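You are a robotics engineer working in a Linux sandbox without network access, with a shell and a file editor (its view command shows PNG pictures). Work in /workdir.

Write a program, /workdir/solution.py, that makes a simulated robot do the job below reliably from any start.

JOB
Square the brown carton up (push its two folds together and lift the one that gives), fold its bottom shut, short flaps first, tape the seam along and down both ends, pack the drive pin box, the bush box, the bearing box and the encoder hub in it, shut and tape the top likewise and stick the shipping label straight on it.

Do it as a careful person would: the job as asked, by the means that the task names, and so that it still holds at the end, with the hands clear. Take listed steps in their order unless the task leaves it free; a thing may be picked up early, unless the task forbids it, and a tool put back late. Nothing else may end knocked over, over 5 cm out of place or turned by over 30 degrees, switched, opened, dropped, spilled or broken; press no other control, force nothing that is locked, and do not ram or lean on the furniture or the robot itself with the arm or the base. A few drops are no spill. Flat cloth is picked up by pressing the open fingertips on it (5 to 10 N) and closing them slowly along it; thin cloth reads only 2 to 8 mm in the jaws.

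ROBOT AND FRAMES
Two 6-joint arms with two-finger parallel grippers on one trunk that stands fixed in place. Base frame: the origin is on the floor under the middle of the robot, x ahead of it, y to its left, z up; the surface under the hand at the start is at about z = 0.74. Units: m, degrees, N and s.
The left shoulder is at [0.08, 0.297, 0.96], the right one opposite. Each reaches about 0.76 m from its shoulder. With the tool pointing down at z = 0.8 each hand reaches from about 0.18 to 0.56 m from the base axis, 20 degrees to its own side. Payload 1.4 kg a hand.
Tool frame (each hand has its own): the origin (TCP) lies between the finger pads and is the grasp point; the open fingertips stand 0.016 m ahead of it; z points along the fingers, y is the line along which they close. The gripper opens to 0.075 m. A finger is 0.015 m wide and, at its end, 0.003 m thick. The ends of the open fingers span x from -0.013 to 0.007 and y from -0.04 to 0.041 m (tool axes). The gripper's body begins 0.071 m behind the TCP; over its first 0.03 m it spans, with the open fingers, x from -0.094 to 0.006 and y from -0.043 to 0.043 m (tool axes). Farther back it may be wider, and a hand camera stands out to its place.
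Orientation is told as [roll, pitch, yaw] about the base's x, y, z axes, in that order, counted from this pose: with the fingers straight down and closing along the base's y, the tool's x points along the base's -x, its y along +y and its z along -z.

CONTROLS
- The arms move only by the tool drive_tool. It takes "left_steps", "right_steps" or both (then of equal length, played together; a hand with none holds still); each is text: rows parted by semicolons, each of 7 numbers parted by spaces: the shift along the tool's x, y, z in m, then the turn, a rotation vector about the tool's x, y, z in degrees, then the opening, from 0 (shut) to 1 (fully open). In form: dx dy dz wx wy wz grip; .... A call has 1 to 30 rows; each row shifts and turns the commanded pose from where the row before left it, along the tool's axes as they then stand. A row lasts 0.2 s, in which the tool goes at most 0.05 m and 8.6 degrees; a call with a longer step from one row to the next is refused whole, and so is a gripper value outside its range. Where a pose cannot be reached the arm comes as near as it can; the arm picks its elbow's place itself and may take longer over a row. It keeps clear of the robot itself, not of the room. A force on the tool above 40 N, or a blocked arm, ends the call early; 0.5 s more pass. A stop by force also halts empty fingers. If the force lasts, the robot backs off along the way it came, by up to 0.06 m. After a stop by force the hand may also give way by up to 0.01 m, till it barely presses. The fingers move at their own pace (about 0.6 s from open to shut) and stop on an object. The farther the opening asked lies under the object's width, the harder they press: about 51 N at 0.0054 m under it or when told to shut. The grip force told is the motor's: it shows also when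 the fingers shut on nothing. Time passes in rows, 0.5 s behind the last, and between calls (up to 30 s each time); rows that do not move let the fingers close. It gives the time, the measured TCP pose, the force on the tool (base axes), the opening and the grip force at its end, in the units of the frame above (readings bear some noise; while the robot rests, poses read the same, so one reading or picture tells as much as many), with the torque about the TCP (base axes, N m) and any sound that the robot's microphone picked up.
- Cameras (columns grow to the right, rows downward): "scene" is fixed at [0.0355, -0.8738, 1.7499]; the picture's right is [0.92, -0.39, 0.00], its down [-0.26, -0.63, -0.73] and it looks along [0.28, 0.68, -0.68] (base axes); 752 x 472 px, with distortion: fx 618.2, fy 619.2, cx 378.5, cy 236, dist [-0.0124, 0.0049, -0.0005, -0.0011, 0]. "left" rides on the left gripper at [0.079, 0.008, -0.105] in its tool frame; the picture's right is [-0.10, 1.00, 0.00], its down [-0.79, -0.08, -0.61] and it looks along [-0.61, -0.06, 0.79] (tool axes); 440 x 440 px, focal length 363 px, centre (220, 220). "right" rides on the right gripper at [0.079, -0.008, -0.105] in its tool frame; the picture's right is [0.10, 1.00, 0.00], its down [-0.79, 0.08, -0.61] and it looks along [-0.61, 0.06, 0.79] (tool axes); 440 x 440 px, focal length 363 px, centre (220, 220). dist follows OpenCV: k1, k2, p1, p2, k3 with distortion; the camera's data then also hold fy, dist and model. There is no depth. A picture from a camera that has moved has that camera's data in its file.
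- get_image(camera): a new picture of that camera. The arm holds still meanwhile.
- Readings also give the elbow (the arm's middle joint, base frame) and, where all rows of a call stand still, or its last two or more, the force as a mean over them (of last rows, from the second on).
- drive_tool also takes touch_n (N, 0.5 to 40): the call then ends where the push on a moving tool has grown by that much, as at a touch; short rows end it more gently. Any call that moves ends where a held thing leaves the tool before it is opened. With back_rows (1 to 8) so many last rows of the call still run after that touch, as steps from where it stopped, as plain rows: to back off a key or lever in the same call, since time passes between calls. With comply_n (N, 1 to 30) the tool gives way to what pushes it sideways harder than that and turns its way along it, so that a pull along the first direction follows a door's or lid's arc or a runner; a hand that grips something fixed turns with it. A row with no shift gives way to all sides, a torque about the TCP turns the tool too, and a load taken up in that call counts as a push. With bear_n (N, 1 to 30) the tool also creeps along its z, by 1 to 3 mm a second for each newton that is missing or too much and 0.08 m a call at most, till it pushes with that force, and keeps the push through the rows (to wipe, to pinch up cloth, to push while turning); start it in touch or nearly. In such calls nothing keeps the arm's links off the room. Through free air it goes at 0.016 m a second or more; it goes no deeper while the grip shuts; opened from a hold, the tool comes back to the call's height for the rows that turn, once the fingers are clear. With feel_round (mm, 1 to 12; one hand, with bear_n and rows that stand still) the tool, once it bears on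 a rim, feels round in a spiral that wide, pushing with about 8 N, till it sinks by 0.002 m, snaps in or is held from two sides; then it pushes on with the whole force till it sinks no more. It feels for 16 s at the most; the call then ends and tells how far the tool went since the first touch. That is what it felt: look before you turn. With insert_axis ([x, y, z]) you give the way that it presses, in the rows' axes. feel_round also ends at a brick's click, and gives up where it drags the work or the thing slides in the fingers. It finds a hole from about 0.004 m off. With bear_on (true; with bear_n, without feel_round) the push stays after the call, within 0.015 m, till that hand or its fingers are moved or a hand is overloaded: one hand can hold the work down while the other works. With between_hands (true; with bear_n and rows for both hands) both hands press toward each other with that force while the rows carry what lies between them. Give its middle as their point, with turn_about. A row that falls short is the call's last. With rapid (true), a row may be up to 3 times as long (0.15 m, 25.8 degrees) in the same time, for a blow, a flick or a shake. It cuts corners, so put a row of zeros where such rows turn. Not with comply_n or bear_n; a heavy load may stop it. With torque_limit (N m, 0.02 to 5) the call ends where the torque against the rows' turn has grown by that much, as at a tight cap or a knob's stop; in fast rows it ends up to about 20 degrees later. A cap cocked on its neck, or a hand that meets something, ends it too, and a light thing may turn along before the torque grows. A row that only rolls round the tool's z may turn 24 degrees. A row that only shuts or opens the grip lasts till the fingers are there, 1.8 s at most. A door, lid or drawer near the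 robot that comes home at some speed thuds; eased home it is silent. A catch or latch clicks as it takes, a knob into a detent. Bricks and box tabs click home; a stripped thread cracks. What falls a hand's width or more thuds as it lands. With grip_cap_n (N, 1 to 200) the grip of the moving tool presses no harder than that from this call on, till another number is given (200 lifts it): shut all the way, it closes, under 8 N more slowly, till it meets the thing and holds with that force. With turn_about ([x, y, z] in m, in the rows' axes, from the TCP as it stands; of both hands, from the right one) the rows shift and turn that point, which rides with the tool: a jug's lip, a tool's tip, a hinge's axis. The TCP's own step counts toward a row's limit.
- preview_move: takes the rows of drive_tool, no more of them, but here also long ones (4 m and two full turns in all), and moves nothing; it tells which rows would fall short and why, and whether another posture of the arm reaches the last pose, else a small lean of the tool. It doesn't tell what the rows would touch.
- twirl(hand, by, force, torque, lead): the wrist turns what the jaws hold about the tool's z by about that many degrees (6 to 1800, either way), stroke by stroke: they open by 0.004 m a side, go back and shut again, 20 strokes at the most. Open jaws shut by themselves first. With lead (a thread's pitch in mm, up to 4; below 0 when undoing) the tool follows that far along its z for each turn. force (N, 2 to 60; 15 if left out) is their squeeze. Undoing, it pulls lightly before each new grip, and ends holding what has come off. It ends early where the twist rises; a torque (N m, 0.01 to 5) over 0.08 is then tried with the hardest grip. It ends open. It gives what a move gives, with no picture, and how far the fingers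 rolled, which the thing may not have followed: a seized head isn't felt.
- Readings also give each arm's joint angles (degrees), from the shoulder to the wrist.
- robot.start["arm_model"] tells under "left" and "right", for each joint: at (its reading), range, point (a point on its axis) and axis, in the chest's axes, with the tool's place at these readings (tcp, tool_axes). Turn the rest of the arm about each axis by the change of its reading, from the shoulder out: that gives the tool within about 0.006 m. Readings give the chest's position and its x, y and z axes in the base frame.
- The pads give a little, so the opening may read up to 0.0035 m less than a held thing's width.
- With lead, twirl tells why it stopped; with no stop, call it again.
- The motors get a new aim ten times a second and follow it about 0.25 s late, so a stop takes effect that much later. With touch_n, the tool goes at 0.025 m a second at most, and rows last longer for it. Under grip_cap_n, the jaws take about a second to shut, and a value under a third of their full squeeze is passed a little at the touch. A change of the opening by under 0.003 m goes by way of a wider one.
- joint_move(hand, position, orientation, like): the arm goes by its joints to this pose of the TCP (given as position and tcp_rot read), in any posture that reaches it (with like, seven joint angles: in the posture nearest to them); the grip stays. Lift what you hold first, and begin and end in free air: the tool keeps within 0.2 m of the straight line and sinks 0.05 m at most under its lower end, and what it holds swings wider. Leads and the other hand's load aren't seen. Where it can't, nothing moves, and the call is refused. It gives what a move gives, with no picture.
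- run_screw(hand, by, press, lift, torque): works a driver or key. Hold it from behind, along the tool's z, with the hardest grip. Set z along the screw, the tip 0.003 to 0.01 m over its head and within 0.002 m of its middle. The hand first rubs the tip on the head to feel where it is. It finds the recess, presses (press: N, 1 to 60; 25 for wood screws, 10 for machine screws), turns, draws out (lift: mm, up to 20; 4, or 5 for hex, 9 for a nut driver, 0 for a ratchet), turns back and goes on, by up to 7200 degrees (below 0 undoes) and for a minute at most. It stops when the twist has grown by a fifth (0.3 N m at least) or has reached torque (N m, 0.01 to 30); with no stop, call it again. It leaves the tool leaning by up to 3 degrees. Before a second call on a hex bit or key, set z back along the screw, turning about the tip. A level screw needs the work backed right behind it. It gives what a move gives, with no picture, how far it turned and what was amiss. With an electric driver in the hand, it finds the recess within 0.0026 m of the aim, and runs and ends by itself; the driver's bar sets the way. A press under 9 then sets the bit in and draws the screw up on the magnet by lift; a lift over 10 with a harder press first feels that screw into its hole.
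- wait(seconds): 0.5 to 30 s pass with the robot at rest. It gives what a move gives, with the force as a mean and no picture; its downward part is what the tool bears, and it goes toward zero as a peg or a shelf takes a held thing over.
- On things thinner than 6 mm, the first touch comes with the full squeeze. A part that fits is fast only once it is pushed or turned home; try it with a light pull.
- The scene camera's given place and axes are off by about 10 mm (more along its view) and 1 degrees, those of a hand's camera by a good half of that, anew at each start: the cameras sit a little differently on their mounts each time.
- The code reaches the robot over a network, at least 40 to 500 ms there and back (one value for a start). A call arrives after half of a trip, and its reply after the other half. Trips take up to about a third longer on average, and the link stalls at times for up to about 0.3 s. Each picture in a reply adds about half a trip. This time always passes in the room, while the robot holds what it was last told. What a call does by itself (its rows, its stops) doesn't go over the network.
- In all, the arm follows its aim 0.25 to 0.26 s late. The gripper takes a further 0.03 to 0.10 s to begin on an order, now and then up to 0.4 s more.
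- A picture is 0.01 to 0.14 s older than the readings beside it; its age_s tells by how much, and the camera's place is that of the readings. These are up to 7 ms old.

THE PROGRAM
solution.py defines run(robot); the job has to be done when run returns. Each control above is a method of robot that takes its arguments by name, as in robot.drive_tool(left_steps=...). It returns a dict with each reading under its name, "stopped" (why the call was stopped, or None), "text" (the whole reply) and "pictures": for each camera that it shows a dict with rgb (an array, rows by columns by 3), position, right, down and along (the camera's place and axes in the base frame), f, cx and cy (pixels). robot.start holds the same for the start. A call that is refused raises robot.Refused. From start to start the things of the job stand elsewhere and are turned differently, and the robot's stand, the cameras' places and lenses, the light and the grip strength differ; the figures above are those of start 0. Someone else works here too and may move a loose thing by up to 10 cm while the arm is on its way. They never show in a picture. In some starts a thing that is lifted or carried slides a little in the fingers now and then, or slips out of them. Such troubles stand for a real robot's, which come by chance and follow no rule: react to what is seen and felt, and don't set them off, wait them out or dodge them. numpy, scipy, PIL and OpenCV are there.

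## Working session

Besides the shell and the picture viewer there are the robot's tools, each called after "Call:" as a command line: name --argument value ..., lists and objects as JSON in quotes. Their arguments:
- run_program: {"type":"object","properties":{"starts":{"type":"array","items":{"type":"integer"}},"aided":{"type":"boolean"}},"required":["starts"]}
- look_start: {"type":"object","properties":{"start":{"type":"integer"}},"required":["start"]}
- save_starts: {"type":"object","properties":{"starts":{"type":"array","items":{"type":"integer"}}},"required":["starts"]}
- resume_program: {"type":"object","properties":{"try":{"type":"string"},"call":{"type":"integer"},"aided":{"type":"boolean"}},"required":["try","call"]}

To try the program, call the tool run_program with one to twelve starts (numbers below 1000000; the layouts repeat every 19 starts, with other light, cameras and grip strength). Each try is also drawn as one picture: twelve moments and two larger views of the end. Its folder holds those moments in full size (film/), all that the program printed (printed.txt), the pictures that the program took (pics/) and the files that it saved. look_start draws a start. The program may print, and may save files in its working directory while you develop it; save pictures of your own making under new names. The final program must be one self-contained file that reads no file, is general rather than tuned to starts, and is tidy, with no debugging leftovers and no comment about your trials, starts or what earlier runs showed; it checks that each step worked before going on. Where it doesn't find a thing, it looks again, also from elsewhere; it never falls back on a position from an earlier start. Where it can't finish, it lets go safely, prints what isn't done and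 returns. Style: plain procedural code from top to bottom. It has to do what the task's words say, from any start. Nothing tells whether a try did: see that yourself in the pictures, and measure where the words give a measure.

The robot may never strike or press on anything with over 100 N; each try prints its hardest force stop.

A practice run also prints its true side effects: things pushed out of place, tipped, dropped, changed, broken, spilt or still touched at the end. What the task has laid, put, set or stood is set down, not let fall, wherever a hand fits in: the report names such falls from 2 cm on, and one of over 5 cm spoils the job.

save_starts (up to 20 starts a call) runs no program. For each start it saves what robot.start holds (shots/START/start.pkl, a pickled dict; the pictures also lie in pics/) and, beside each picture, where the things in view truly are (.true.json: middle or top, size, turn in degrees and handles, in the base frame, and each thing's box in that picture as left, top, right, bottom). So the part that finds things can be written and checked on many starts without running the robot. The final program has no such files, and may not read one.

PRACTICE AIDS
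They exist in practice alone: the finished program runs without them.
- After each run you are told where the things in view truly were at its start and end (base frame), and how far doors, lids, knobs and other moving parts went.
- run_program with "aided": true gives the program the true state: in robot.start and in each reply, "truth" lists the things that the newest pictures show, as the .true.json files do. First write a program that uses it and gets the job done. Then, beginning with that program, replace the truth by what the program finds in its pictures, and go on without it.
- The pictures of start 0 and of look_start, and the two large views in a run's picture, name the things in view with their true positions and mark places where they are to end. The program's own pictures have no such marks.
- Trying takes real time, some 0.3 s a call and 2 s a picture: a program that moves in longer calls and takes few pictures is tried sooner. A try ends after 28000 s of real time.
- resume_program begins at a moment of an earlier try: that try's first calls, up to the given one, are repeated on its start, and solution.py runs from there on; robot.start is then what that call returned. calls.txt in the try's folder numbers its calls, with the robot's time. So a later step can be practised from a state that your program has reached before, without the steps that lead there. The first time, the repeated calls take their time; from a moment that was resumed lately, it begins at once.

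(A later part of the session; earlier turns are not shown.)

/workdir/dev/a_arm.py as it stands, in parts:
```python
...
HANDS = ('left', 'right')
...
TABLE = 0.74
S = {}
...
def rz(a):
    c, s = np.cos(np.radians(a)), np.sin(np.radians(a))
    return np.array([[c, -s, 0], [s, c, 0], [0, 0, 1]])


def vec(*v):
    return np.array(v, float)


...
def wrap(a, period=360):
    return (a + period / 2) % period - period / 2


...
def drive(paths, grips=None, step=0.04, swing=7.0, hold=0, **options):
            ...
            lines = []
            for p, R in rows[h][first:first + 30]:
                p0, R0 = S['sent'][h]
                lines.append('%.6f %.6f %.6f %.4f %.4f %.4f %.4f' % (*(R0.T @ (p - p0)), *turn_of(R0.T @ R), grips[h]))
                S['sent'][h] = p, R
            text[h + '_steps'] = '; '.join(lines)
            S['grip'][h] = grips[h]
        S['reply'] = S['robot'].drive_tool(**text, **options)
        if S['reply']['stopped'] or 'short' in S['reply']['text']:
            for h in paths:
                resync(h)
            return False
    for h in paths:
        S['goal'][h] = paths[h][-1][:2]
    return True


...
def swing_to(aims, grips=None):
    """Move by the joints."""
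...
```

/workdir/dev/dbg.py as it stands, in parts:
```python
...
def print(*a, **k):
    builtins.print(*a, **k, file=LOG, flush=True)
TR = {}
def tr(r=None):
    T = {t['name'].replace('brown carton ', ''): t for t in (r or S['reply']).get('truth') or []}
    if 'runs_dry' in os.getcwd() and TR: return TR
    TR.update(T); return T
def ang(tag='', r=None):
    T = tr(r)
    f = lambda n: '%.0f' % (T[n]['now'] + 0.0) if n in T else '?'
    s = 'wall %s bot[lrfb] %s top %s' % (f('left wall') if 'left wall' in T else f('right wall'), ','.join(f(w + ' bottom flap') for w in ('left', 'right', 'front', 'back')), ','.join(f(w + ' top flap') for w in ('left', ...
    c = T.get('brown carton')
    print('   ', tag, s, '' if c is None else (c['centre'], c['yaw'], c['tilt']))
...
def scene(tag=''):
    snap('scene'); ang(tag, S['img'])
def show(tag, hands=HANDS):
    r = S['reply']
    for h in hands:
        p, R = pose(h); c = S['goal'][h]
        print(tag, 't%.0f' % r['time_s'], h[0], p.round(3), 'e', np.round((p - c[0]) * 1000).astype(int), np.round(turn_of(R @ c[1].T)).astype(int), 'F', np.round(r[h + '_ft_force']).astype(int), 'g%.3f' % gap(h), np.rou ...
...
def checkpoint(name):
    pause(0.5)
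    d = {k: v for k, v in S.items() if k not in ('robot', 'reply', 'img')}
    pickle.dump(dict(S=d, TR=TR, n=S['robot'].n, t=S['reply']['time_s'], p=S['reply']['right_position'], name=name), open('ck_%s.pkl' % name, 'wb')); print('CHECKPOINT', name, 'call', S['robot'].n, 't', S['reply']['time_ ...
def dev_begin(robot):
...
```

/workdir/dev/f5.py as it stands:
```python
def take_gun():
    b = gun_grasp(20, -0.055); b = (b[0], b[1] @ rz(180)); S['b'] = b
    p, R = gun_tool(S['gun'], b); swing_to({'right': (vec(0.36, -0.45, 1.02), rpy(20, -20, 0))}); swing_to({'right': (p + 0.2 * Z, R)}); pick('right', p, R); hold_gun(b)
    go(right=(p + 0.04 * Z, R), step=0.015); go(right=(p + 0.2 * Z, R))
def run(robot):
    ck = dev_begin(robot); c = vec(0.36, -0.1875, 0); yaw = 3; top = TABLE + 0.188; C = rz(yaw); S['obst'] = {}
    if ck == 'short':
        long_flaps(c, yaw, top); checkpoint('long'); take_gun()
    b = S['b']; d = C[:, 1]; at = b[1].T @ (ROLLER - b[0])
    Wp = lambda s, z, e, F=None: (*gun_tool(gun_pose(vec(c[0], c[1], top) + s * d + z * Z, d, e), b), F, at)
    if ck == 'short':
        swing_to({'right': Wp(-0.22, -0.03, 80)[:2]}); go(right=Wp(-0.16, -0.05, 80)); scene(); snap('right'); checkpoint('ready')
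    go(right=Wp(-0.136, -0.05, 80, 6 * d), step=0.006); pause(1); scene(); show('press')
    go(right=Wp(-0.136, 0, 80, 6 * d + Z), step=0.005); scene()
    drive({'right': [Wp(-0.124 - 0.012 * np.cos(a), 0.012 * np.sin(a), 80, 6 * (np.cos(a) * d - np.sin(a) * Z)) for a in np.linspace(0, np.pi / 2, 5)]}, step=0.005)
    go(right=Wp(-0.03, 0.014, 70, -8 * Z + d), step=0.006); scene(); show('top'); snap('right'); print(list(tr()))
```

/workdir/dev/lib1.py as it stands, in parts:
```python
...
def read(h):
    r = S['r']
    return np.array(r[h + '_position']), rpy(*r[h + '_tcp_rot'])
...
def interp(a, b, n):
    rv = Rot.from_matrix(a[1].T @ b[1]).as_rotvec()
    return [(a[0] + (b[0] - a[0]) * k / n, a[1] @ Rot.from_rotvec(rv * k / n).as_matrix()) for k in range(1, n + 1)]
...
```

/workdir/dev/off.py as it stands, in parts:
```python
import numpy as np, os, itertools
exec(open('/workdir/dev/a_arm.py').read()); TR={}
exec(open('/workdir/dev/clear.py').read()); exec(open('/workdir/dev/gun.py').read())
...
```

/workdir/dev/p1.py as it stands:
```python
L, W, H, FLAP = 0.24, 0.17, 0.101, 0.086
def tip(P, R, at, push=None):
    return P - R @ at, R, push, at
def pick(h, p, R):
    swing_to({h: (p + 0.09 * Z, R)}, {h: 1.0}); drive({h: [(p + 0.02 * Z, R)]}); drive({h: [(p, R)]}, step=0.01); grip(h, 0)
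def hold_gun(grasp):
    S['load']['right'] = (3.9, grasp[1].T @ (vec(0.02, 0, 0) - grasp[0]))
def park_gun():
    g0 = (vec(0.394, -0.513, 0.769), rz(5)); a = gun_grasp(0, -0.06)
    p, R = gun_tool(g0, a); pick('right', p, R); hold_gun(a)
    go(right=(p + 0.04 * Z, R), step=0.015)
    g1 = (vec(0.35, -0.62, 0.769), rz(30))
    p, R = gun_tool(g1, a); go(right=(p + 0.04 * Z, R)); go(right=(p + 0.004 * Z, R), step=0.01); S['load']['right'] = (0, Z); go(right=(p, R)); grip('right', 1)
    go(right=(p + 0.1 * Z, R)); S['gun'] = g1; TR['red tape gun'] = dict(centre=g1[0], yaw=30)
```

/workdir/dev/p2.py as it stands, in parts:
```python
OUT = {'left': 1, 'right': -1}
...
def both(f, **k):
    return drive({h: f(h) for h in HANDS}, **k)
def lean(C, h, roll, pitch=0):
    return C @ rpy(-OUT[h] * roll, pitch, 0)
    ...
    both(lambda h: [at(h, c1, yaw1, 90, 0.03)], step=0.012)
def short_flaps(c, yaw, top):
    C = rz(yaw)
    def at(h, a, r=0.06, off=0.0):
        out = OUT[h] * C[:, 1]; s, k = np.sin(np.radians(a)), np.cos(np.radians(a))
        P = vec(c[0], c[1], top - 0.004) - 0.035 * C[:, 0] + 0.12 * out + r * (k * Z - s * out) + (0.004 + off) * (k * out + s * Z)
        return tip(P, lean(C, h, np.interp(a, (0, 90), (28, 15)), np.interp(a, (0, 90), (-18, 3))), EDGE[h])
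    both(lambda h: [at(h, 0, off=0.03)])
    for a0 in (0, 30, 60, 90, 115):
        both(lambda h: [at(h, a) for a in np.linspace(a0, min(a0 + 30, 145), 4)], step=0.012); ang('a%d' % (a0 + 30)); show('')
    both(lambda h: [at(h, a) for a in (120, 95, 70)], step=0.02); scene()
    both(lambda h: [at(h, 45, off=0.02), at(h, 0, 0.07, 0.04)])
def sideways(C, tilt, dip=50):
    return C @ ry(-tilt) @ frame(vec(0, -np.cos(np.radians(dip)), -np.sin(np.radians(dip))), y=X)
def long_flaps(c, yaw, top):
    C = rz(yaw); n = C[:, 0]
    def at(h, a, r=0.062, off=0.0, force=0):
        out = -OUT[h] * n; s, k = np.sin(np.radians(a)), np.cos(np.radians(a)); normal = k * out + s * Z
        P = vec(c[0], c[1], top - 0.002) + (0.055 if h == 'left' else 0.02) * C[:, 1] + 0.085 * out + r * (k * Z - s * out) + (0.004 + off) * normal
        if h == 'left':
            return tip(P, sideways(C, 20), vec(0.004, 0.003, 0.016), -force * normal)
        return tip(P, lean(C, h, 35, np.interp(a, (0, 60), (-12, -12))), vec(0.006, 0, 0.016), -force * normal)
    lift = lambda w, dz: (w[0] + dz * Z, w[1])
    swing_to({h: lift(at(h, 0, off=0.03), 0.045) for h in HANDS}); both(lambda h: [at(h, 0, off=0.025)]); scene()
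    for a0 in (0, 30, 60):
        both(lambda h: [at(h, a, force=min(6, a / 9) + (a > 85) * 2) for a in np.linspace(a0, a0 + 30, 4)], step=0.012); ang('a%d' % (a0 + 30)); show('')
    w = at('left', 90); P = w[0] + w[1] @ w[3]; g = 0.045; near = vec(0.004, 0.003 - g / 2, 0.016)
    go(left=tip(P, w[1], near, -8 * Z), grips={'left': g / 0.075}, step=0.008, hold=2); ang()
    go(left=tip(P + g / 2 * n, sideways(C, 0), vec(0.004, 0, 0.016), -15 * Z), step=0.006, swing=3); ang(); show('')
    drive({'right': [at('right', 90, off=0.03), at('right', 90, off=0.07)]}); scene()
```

View /workdir/v/a.png

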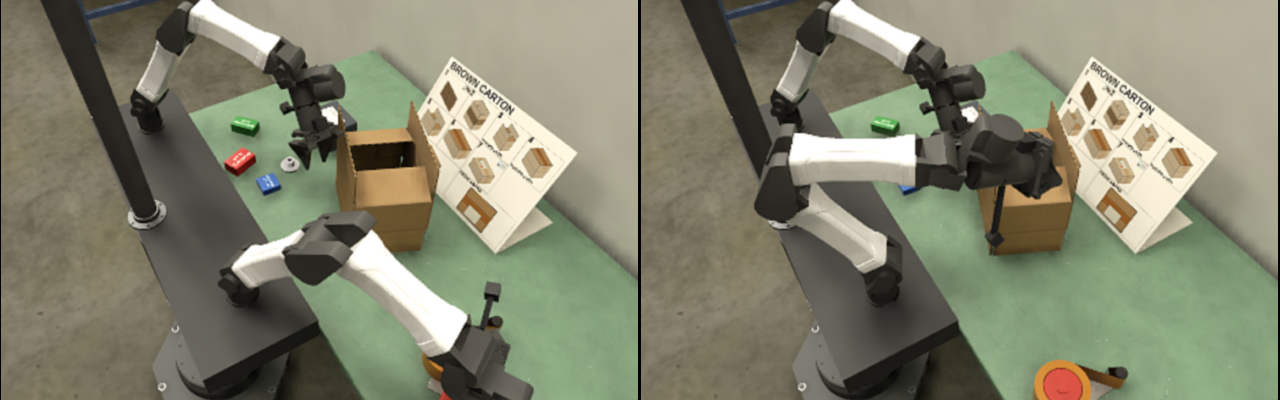

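```bash
cd /workdir; python3 - <<'E'
s=open('dev/a_arm.py').read()
s=s.replace("""        if S['reply']['stopped'] or 'short' in S['reply']['text']:
            for h in paths:
""","""        if S['reply']['stopped'] or 'short' in S['reply']['text']:
            for h in HANDS if S['reply']['stopped'] else paths:
""")
open('dev/a_arm.py','w').write(s)
s=open('dev/p2.py').read()
i,j=s.index('def short_flaps'),s.index('def sideways')
s=s[:i]+'''def short_flaps(c, yaw, top):
    C = rz(yaw)
    def at(h, a, r=0.062, off=0.0, force=0, g=0.075):
        out = OUT[h] * C[:, 1]; s, k = np.sin(np.radians(a)), np.cos(np.radians(a)); normal = k * out + s * Z
        P = vec(c[0], c[1], top - 0.004) - 0.02 * C[:, 0] + 0.12 * out + r * (k * Z - s * out) + (0.004 + off) * normal
        return tip(P, lean(C, h, np.interp(a, (0, 90), (25, 20)), np.interp(a, (0, 90), (-25, -5))), vec(-0.002, -OUT[h] * (g / 2 + 0.003 * (a < 100)), 0.016), -force * normal)
    both(lambda h: [at(h, -20, off=0.01)], grips={h: 1 for h in HANDS})
    for a0 in (0, 30, 60, 90):
        both(lambda h: [at(h, a, force=min(6, a / 10)) for a in np.linspace(a0, a0 + 30, 4)], step=0.012); ang('a%d' % (a0 + 30))
    both(lambda h: [at(h, 135, 0.055, force=6)], step=0.012); ang('135'); show('')
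    for a, g in ((150, 0.045), (160, 0.032), (163, 0.026)):
        both(lambda h: [at(h, a, 0.05, g=g, force=2)], grips={h: g / 0.075 for h in HANDS}, step=0.006, hold=1); ang('a%d' % a); show('')
    scene()
    both(lambda h: [at(h, 135, 0.05)], grips={h: 1 for h in HANDS}, step=0.008)
    both(lambda h: [at(h, 100), at(h, 60), at(h, 0, 0.09, 0.03)], step=0.025); ang()
def true_pose():
    scene(); t = TR['brown carton']; T = tr(S['img'])
    for a, b in (('left wall', 'right wall'), ('brown carton', 'back wall')):
        if a in T and b in T: return (np.array(T[a]['centre']) + T[b]['centre']) / 2, wrap(t['yaw'], 180) % 180 - 90
    yaw = wrap(t['yaw'], 180) % 180 - 90; k = [n for n in ('right wall', 'left wall') if n in T][0]
    return np.array(T[k]['centre']) + (0.122 if k == 'right wall' else -0.122) * rz(yaw)[:, 1], yaw
'''+s[j:]
s=s.replace("    swing_to({h: lift(at(h, 0, off=0.03), 0.045) for h in HANDS}); both(lambda h: [at(h, 0, off=0.025)]); scene()","""    side = lambda h, w: (w[0] + 0.13 * OUT[h] * C[:, 1], w[1])
    swing_to({h: side(h, at(h, 0, off=0.035)) for h in HANDS}, {h: 0 for h in HANDS}); both(lambda h: [at(h, 0, off=0.03)]); scene()""")
open('dev/p2.py','w').write(s)
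s=open('dev/f5.py').read()
s=s.replace("ck = dev_begin(robot); c = vec(0.36, -0.1875, 0); yaw = 3; top = TABLE + 0.188; C = rz(yaw); S['obst'] = {}\n    if ck == 'short':\n        long_flaps(c, yaw, top); checkpoint('long'); take_gun()",
"""ck = dev_begin(robot); top = TABLE + 0.188; S['obst'] = {}
    get = (lambda: (vec(0.355, -0.185, 0), 3)) if 'runs_dry' in os.getcwd() else true_pose
    if ck == 'tipped':
        c, yaw = get(); print(c, yaw); short_flaps(c, yaw, top); checkpoint('short'); ck = 'short'
    if ck == 'short':
        c, yaw = get(); print(c, yaw); long_flaps(c, yaw, top); checkpoint('long')
        if TR['front bottom flap']['now'] < 70 and 'runs_dry' not in os.getcwd(): return
        take_gun()
    c, yaw = get(); print(c, yaw); C = rz(yaw)""")
open('dev/f5.py','w').write(s)
E
./mk.sh dev/a_arm.py dev/dbg.py dev/clear.py dev/gun.py dev/p1.py dev/p2.py dev/f5.py; ./D 16 runs/025_start16/ck_tipped.pkl
```

```text
dry ok t=81
MARGIN right [ 0.488 -0.297  1.002] [-11.913  46.696  42.634  91.498  53.463 -18.302]
```

```bash
cd /workdir; sed -i 's/side = lambda h, w: (w\[0\] + 0.13 \* OUT\[h\] \* C\[:, 1\], w\[1\])/side = lambda h, w: (w[0] + 0.13 * OUT[h] * C[:, 1] + (h == "right") * 0.03 * C[:, 1], w[1] if h == "left" else lean(C, h, 35, -25))/' dev/p2.py; ./mk.sh dev/a_arm.py dev/dbg.py dev/clear.py dev/gun.py dev/p1.py dev/p2.py dev/f5.py; ./D 16 runs/025_start16/ck_tipped.pkl
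```

```text
dry ok t=81
```

Call:
resume_program --try "025_start16" --call 33 --aided true

```text
start 16: the program ran to its end; ended at 143 s after 49 calls; force stops 0; side effects: spares carton back bottom is still touched; spares carton front bottom is still touched; picture: runs/027_start16/film.png
truly, at the start (base frame, m): brown carton middle [0.375, -0.115, 0.742], turned -90.0 degrees; drive pin box middle [0.316, 0.285, 0.755], turned 128.0 degrees; brown carton inside top [0.33, -0.115, 0.828], turned -90.0 degrees; bush box middle [0.241, 0.154, 0.755], turned -159.0 degrees; bearing box middle [0.274, 0.041, 0.75], turned -92.0 degrees; encoder hub middle [0.36, 0.08, 0.753], turned -90.0 degrees; shipping label middle [0.49, 0.13, 0.815], turned -90.0 degrees; brown carton front bottom flap middle [0.281, -0.115, 0.742], turned to 0.0 degrees (shut 90.0, open 0.0); brown carton left bottom flap middle [0.285, -0.08, 0.749], turned to 0.0 degrees (shut 90.0, open 0.0); brown carton left wall middle [0.375, -0.08, 0.749], turned to 2.0 degrees (shut 90.0, open 0.0); brown carton back bottom flap middle [0.281, -0.285, 0.752], turned to 0.0 degrees (shut 90.0, open 0.0); brown carton back wall middle [0.375, -0.285, 0.752], turned to 178.0 degrees (shut 90.0, open 0.0); brown carton left top flap middle [0.465, -0.08, 0.749], turned to 0.0 degrees (shut 90.0, open 0.0); brown carton front top flap middle [0.469, -0.115, 0.742], turned to 0.0 degrees (shut 90.0, open 0.0); label feeder middle [0.516, 0.13, 0.777], turned -90.0 degrees; brown carton right bottom flap middle [0.285, -0.32, 0.745], turned to -0.0 degrees (shut 90.0, open 0.0)
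truly, at the end (base frame, m): brown carton middle [0.276, -0.186, 0.876], turned -86.0 degrees; drive pin box middle [0.316, 0.285, 0.755], turned 128.0 degrees; brown carton inside top [0.363, -0.18, 0.921], turned -86.0 degrees; bush box middle [0.241, 0.154, 0.755], turned -159.0 degrees; bearing box middle [0.274, 0.041, 0.75], turned -92.0 degrees; encoder hub middle [0.36, 0.08, 0.753], turned -90.0 degrees; shipping label middle [0.49, 0.13, 0.815], turned -90.0 degrees; brown carton left bottom flap middle [0.358, -0.1, 0.922], turned to 91.7 degrees (shut 90.0, open 0.0); brown carton front bottom flap middle [0.319, -0.183, 0.928], turned to 88.6 degrees (shut 90.0, open 0.0); brown carton back bottom flap middle [0.406, -0.174, 0.927], turned to 89.5 degrees (shut 90.0, open 0.0); brown carton left wall middle [0.354, -0.057, 0.876], turned to 90.9 degrees (shut 90.0, open 0.0); brown carton back wall middle [0.449, -0.171, 0.876], turned to 89.1 degrees (shut 90.0, open 0.0); brown carton right bottom flap middle [0.368, -0.257, 0.923], turned to 89.7 degrees (shut 90.0, open 0.0); brown carton left top flap middle [0.354, -0.057, 0.786], turned to 0.0 degrees (shut 90.0, open 0.0); brown carton right wall middle [0.372, -0.3, 0.876], turned to 90.9 degrees (shut 90.0, open 0.0); brown carton front top flap middle [0.274, -0.186, 0.783], turned to -3.0 degrees (shut 90.0, open 0.0)
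truly, parts that move: brown carton front bottom flap turns from 90 (shut) to 0 (open) degrees: 0 at the start, -2.6 to 90.3 on the way, 88.6 at the end; brown carton left bottom flap turns from 90 (shut) to 0 (open) degrees: 0 at the start, 0 to 160.2 on the way, 91.7 at the end; brown carton left wall turns from 90 (shut) to 0 (open) degrees: 2 at the start, 2 to 135 on the way, 90.9 at the end; brown carton back bottom flap turns from 90 (shut) to 0 (open) degrees: 0 at the start, -2.2 to 90.4 on the way, 89.5 at the end; brown carton back wall turns from 90 (shut) to 0 (open) degrees: 178 at the start, 45 to 178 on the way, 89.1 at the end; brown carton left top flap turns from 90 (shut) to 0 (open) degrees: 0 at the start, 0 to 0 on the way, 0 at the end; brown carton front top flap turns from 90 (shut) to 0 (open) degrees: 0 at the start, -3.3 to 2.1 on the way, -3 at the end; brown carton right bottom flap turns from 90 (shut) to 0 (open) degrees: -0 at the start, -0 to 156.2 on the way, 89.7 at the end
```

```bash
cd /workdir; ./L 170; ./M 4 0.9 '2p;4p;5p;7,11p'
```

```text
RESUME ../025_start16/ck_tipped.pkl 0.02 62.8
     wall 80 bot[lrfb] 0,0,1,0 top 0,-0,1,? ([0.268, -0.178, 0.876], -86.0, 90)
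[ 0.355 -0.186  0.876] 4.0
    a30 wall 80 bot[lrfb] 27,25,-3,-2 top 0,-0,-0,? ([0.272, -0.183, 0.876], -86.0, 90)
    a60 wall 86 bot[lrfb] 60,55,-3,-2 top 0,-0,-0,? ([0.272, -0.184, 0.876], -87.0, 90)
    a90 wall 88 bot[lrfb] 95,89,-2,-2 top 0,-0,0,? ([0.271, -0.186, 0.876], -87.0, 90)
    a120 wall 88 bot[lrfb] 131,125,-2,-2 top 0,-0,2,? ([0.268, -0.186, 0.876], -87.0, 90)
    135 wall 87 bot[lrfb] 154,139,-1,-1 top 0,-0,1,? ([0.267, -0.189, 0.877], -86.0, 90)
 t74 l [ 0.321 -0.053  0.879] e [ -3  17 -11] [5 0 1] F [ 2 -7 -1] g0.075 [48 30 90 43 84 51]
 t74 r [ 0.341 -0.313  0.888] e [ 0 -7 -2] [-2  0  0] F [-3  4  1] g0.075 [-11  13 112  53  72 -15]
    a150 wall 88 bot[lrfb] 154,149,-1,-1 top 0,-0,1,? ([0.27, -0.191, 0.878], -86.0, 90)
 t76 l [ 0.325 -0.067  0.886] e [ 1  4 -3] [ 1 -1  0] F [ 2 -4 -1] g0.045 [48 30 89 40 82 52]
 t76 r [ 0.342 -0.311  0.888] e [ 2 -5 -2] [-1  0  0] F [2 3 1] g0.045 [-12  13 112  53  71 -16]
    a160 wall 88 bot[lrfb] 158,153,-1,-1 top 0,-0,1,? ([0.27, -0.192, 0.876], -86.0, 90)
 t77 l [ 0.326 -0.068  0.886] e [ 2  0 -2] [ 0 -1  0] F [ 2 -6  1] g0.032 [48 30 90 39 82 52]
 t77 r [ 0.342 -0.308  0.888] e [ 1 -1  0] [0 0 0] F [2 2 2] g0.032 [-12  13 112  53  70 -16]
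    a163 wall 88 bot[lrfb] 160,156,-1,-1 top 0,-0,1,? ([0.27, -0.192, 0.876], -86.0, 90)
 t78 l [ 0.325 -0.069  0.886] e [ 2  0 -2] [ 0 -1  0] F [ 0 -3 -1] g0.027 [48 30 89 39 82 52]
 t78 r [ 0.342 -0.307  0.888] e [1 0 0] [0 0 0] F [1 1 0] g0.027 [-11  13 112  53  70 -16]
     wall 88 bot[lrfb] 160,?,-1,-1 top 0,-0,1,? ([0.27, -0.192, 0.876], -86.0, 90)
     wall 88 bot[lrfb] 100,?,-1,-1 top 0,-0,1,? ([0.271, -0.192, 0.876], -86.0, 90)
CHECKPOINT short call 47 t 83.7
     wall 88 bot[lrfb] 100,101,-1,-1 top 0,-0,?,? ([0.271, -0.192, 0.876], -86.0, 90)
[ 0.357 -0.189  0.876] 4.0
     wall 88 bot[lrfb] 92,90,-1,-1 top ?,?,1,1 ([0.276, -0.188, 0.876], -82.0, 90)
    a30 wall 91 bot[lrfb] 92,90,21,20 top ?,?,1,1 ([0.27, -0.187, 0.876], -86.0, 90)
 t92 l [ 0.281 -0.131  0.996] e [-7  0  1] [-1  1  0] F [-7  0  6] g0.000 [ 66  15  92  26  91 -27]
 t92 r [ 0.428 -0.172  0.997] e [11  1  1] [ 1 -3  0] F [7 2 6] g0.000 [ 5 18 85 60 54  2]
    a60 wall 91 bot[lrfb] 92,90,58,63 top ?,?,-0,2 ([0.271, -0.187, 0.876], -86.0, 90)
 t94 l [ 0.31  -0.127  0.972] e [-2  2 -1] [0 0 0] F [-4  0  6] g0.000 [ 63  18  94  22  89 -30]
 t94 r [ 0.389 -0.178  0.973] e [-4 -3 -1] [-1  1  0] F [6 1 5] g0.000 [ 5 13 96 57 56  2]
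    a90 wall 91 bot[lrfb] 92,91,90,90 top 0,?,?,4 ([0.274, -0.186, 0.876], -86.0, 90)
 t96 l [ 0.32  -0.127  0.943] e [-3  1  0] [0 1 0] F [-1  2 14] g0.000 [ 61  20  98  17  88 -31]
 t96 r [ 0.383 -0.179  0.943] e [ 0 -4 -1] [-1  0  0] F [ 1 -1 10] g0.000 [  5  12 104  49  56   2]
     wall 91 bot[lrfb] 92,91,90,90 top 0,?,?,3 ([0.273, -0.186, 0.876], -86.0, 90)
     wall 91 bot[lrfb] 92,91,90,90 top 0,?,?,5 ([0.276, -0.186, 0.876], -86.0, 90)
 t100 l [ 0.35  -0.126  0.943] e [-2  1 -2] [0 0 0] F [-3  0 13] g0.045 [ 52  31  79  34  69 -27]
 t100 r [ 0.385 -0.178  0.943] e [ 2 -3 -1] [-1 -1  0] F [1 0 7] g0.000 [  5  12 105  48  56   2]
     wall 91 bot[lrfb] 92,91,90,90 top 0,?,-3,? ([0.276, -0.186, 0.876], -86.0, 90)
CHECKPOINT long call 59 t 102.9
     wall 91 bot[lrfb] 92,91,90,90 top 0,?,-3,? ([0.276, -0.186, 0.876], -86.0, 90)
[ 0.363 -0.178  0.876] 4.0
  >> call 70 heard: thud
     wall 91 bot[lrfb] 92,91,90,90 top 0,2,-3,? ([0.277, -0.186, 0.876], -86.0, 90)
CHECKPOINT ready call 73 t 127.5
  >> call 74 stopped in row 1 (right hand): the held thing left the tool; the commanded pose is now the measured one
     wall 91 bot[lrfb] 92,90,90,90 top 0,2,-3,? ([0.276, -0.186, 0.876], -86.0, 90)
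press t130 l [ 0.35  -0.125  0.945] e [0 0 0] [0 0 0] F [-1  2  4] g0.045 [ 52  30  79  34  68 -28]
press t130 r [ 0.386 -0.336  1.091] e [0 0 0] [0 0 0] F [0 0 0] g0.000 [-10 -40 135   8  80 -15]
     wall 91 bot[lrfb] 92,90,89,90 top 0,?,-3,? ([0.276, -0.186, 0.876], -86.0, 90)
     wall 91 bot[lrfb] 92,90,89,90 top 0,?,-3,? ([0.276, -0.186, 0.876], -86.0, 90)
top t143 l [ 0.35  -0.126  0.946] e [0 0 1] [0 0 0] F [-1  1  6] g0.045 [ 52  30  78  34  68 -28]
top t143 r [ 0.365 -0.16   1.127] e [ -2  11 -10] [3 2 3] F [ 0 -2 -2] g0.000 [ 42 -25 114  27 128   2]
['brown carton', 'drive pin box', 'inside', 'bush box', 'bearing box', 'encoder hub', 'shipping label', 'left bottom flap', 'front bottom flap', 'back bottom flap', 'left
```

View /workdir/v/a.png

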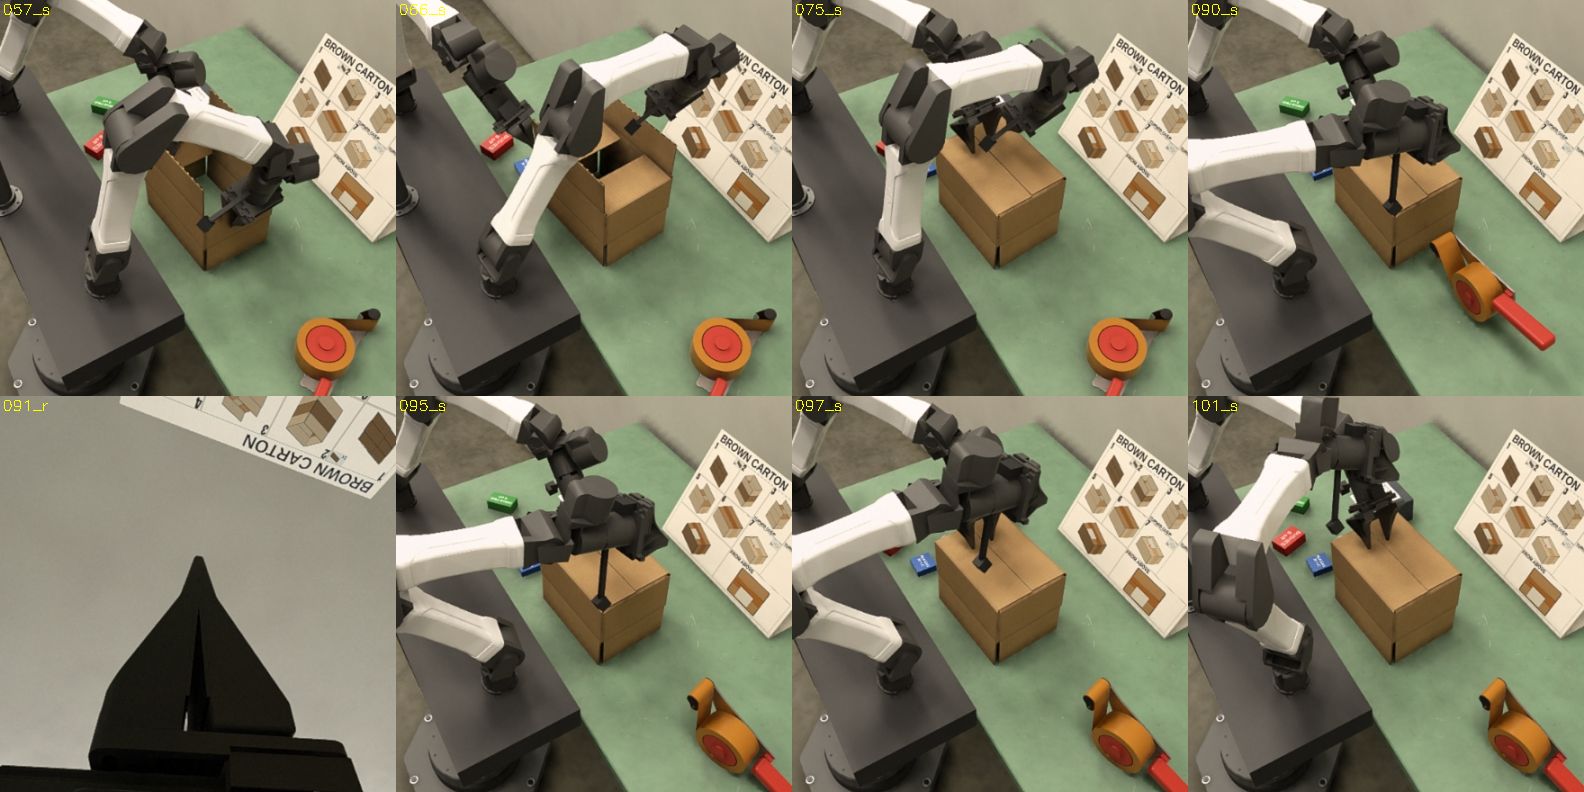

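```bash
cd /workdir; ls dev runs | head -80; wc -l dev/*.py
```

```text
dev:
a_arm.py
cal.pkl
cal.py
cal2.py
cal3.pkl
cam.py
clear.py
col.py
dbg.py
e1.py
e2.py
e3.py
e4.py
e5.py
e6.py
e7.py
e8.py
e9.py
f1.py
f2.py
f3.py
f4.py
f5.py
gun.py
id.py
id2.py
id3.py
id4.py
id5.py
id6.py
id7.py
kin.py
lib0.py
lib1.py
off.py
p1.py
p2.py
plot.py
rect.py
s1.py
t.py
v3.py
view.py
views.pkl

runs:
002_start1
003_start16
004_start16
005_start17
006_start17
007_start16
008_start16
008_start35
008_start54
009_start16
010_start16
011_start16
012_start16
013_start16
014_start16
015_start16
015_start35
015_start54
016_start16
017_start16
018_start16
019_start16
020_start13
020_start16
020_start9
021_start13
021_start16
022_start16
023_start16
024_start16
025_start16
026_start16
027_start16
  288 dev/a_arm.py
   84 dev/cal.py
   56 dev/cal2.py
    7 dev/cam.py
   58 dev/clear.py
   55 dev/col.py
   63 dev/dbg.py
   19 dev/e1.py
   18 dev/e2.py
   21 dev/e3.py
   24 dev/e4.py
   32 dev/e5.py
    8 dev/e6.py
   25 dev/e7.py
   34 dev/e8.py
   30 dev/e9.py
   46 dev/f1.py
   19 dev/f2.py
   28 dev/f3.py
    7 dev/f4.py
   22 dev/f5.py
    9 dev/gun.py
   13 dev/id.py
   27 dev/id2.py
    7 dev/id3.py
   20 dev/id4.py
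   40 dev/id5.py
   53 dev/id6.py
   12 dev/id7.py
   49 dev/kin.py
   59 dev/lib0.py
   76 dev/lib1.py
    6 dev/off.py
   14 dev/p1.py
   91 dev/p2.py
    9 dev/plot.py
   12 dev/rect.py
   18 dev/s1.py
   12 dev/t.py
   17 dev/v3.py
   15 dev/view.py
 1503 total
```

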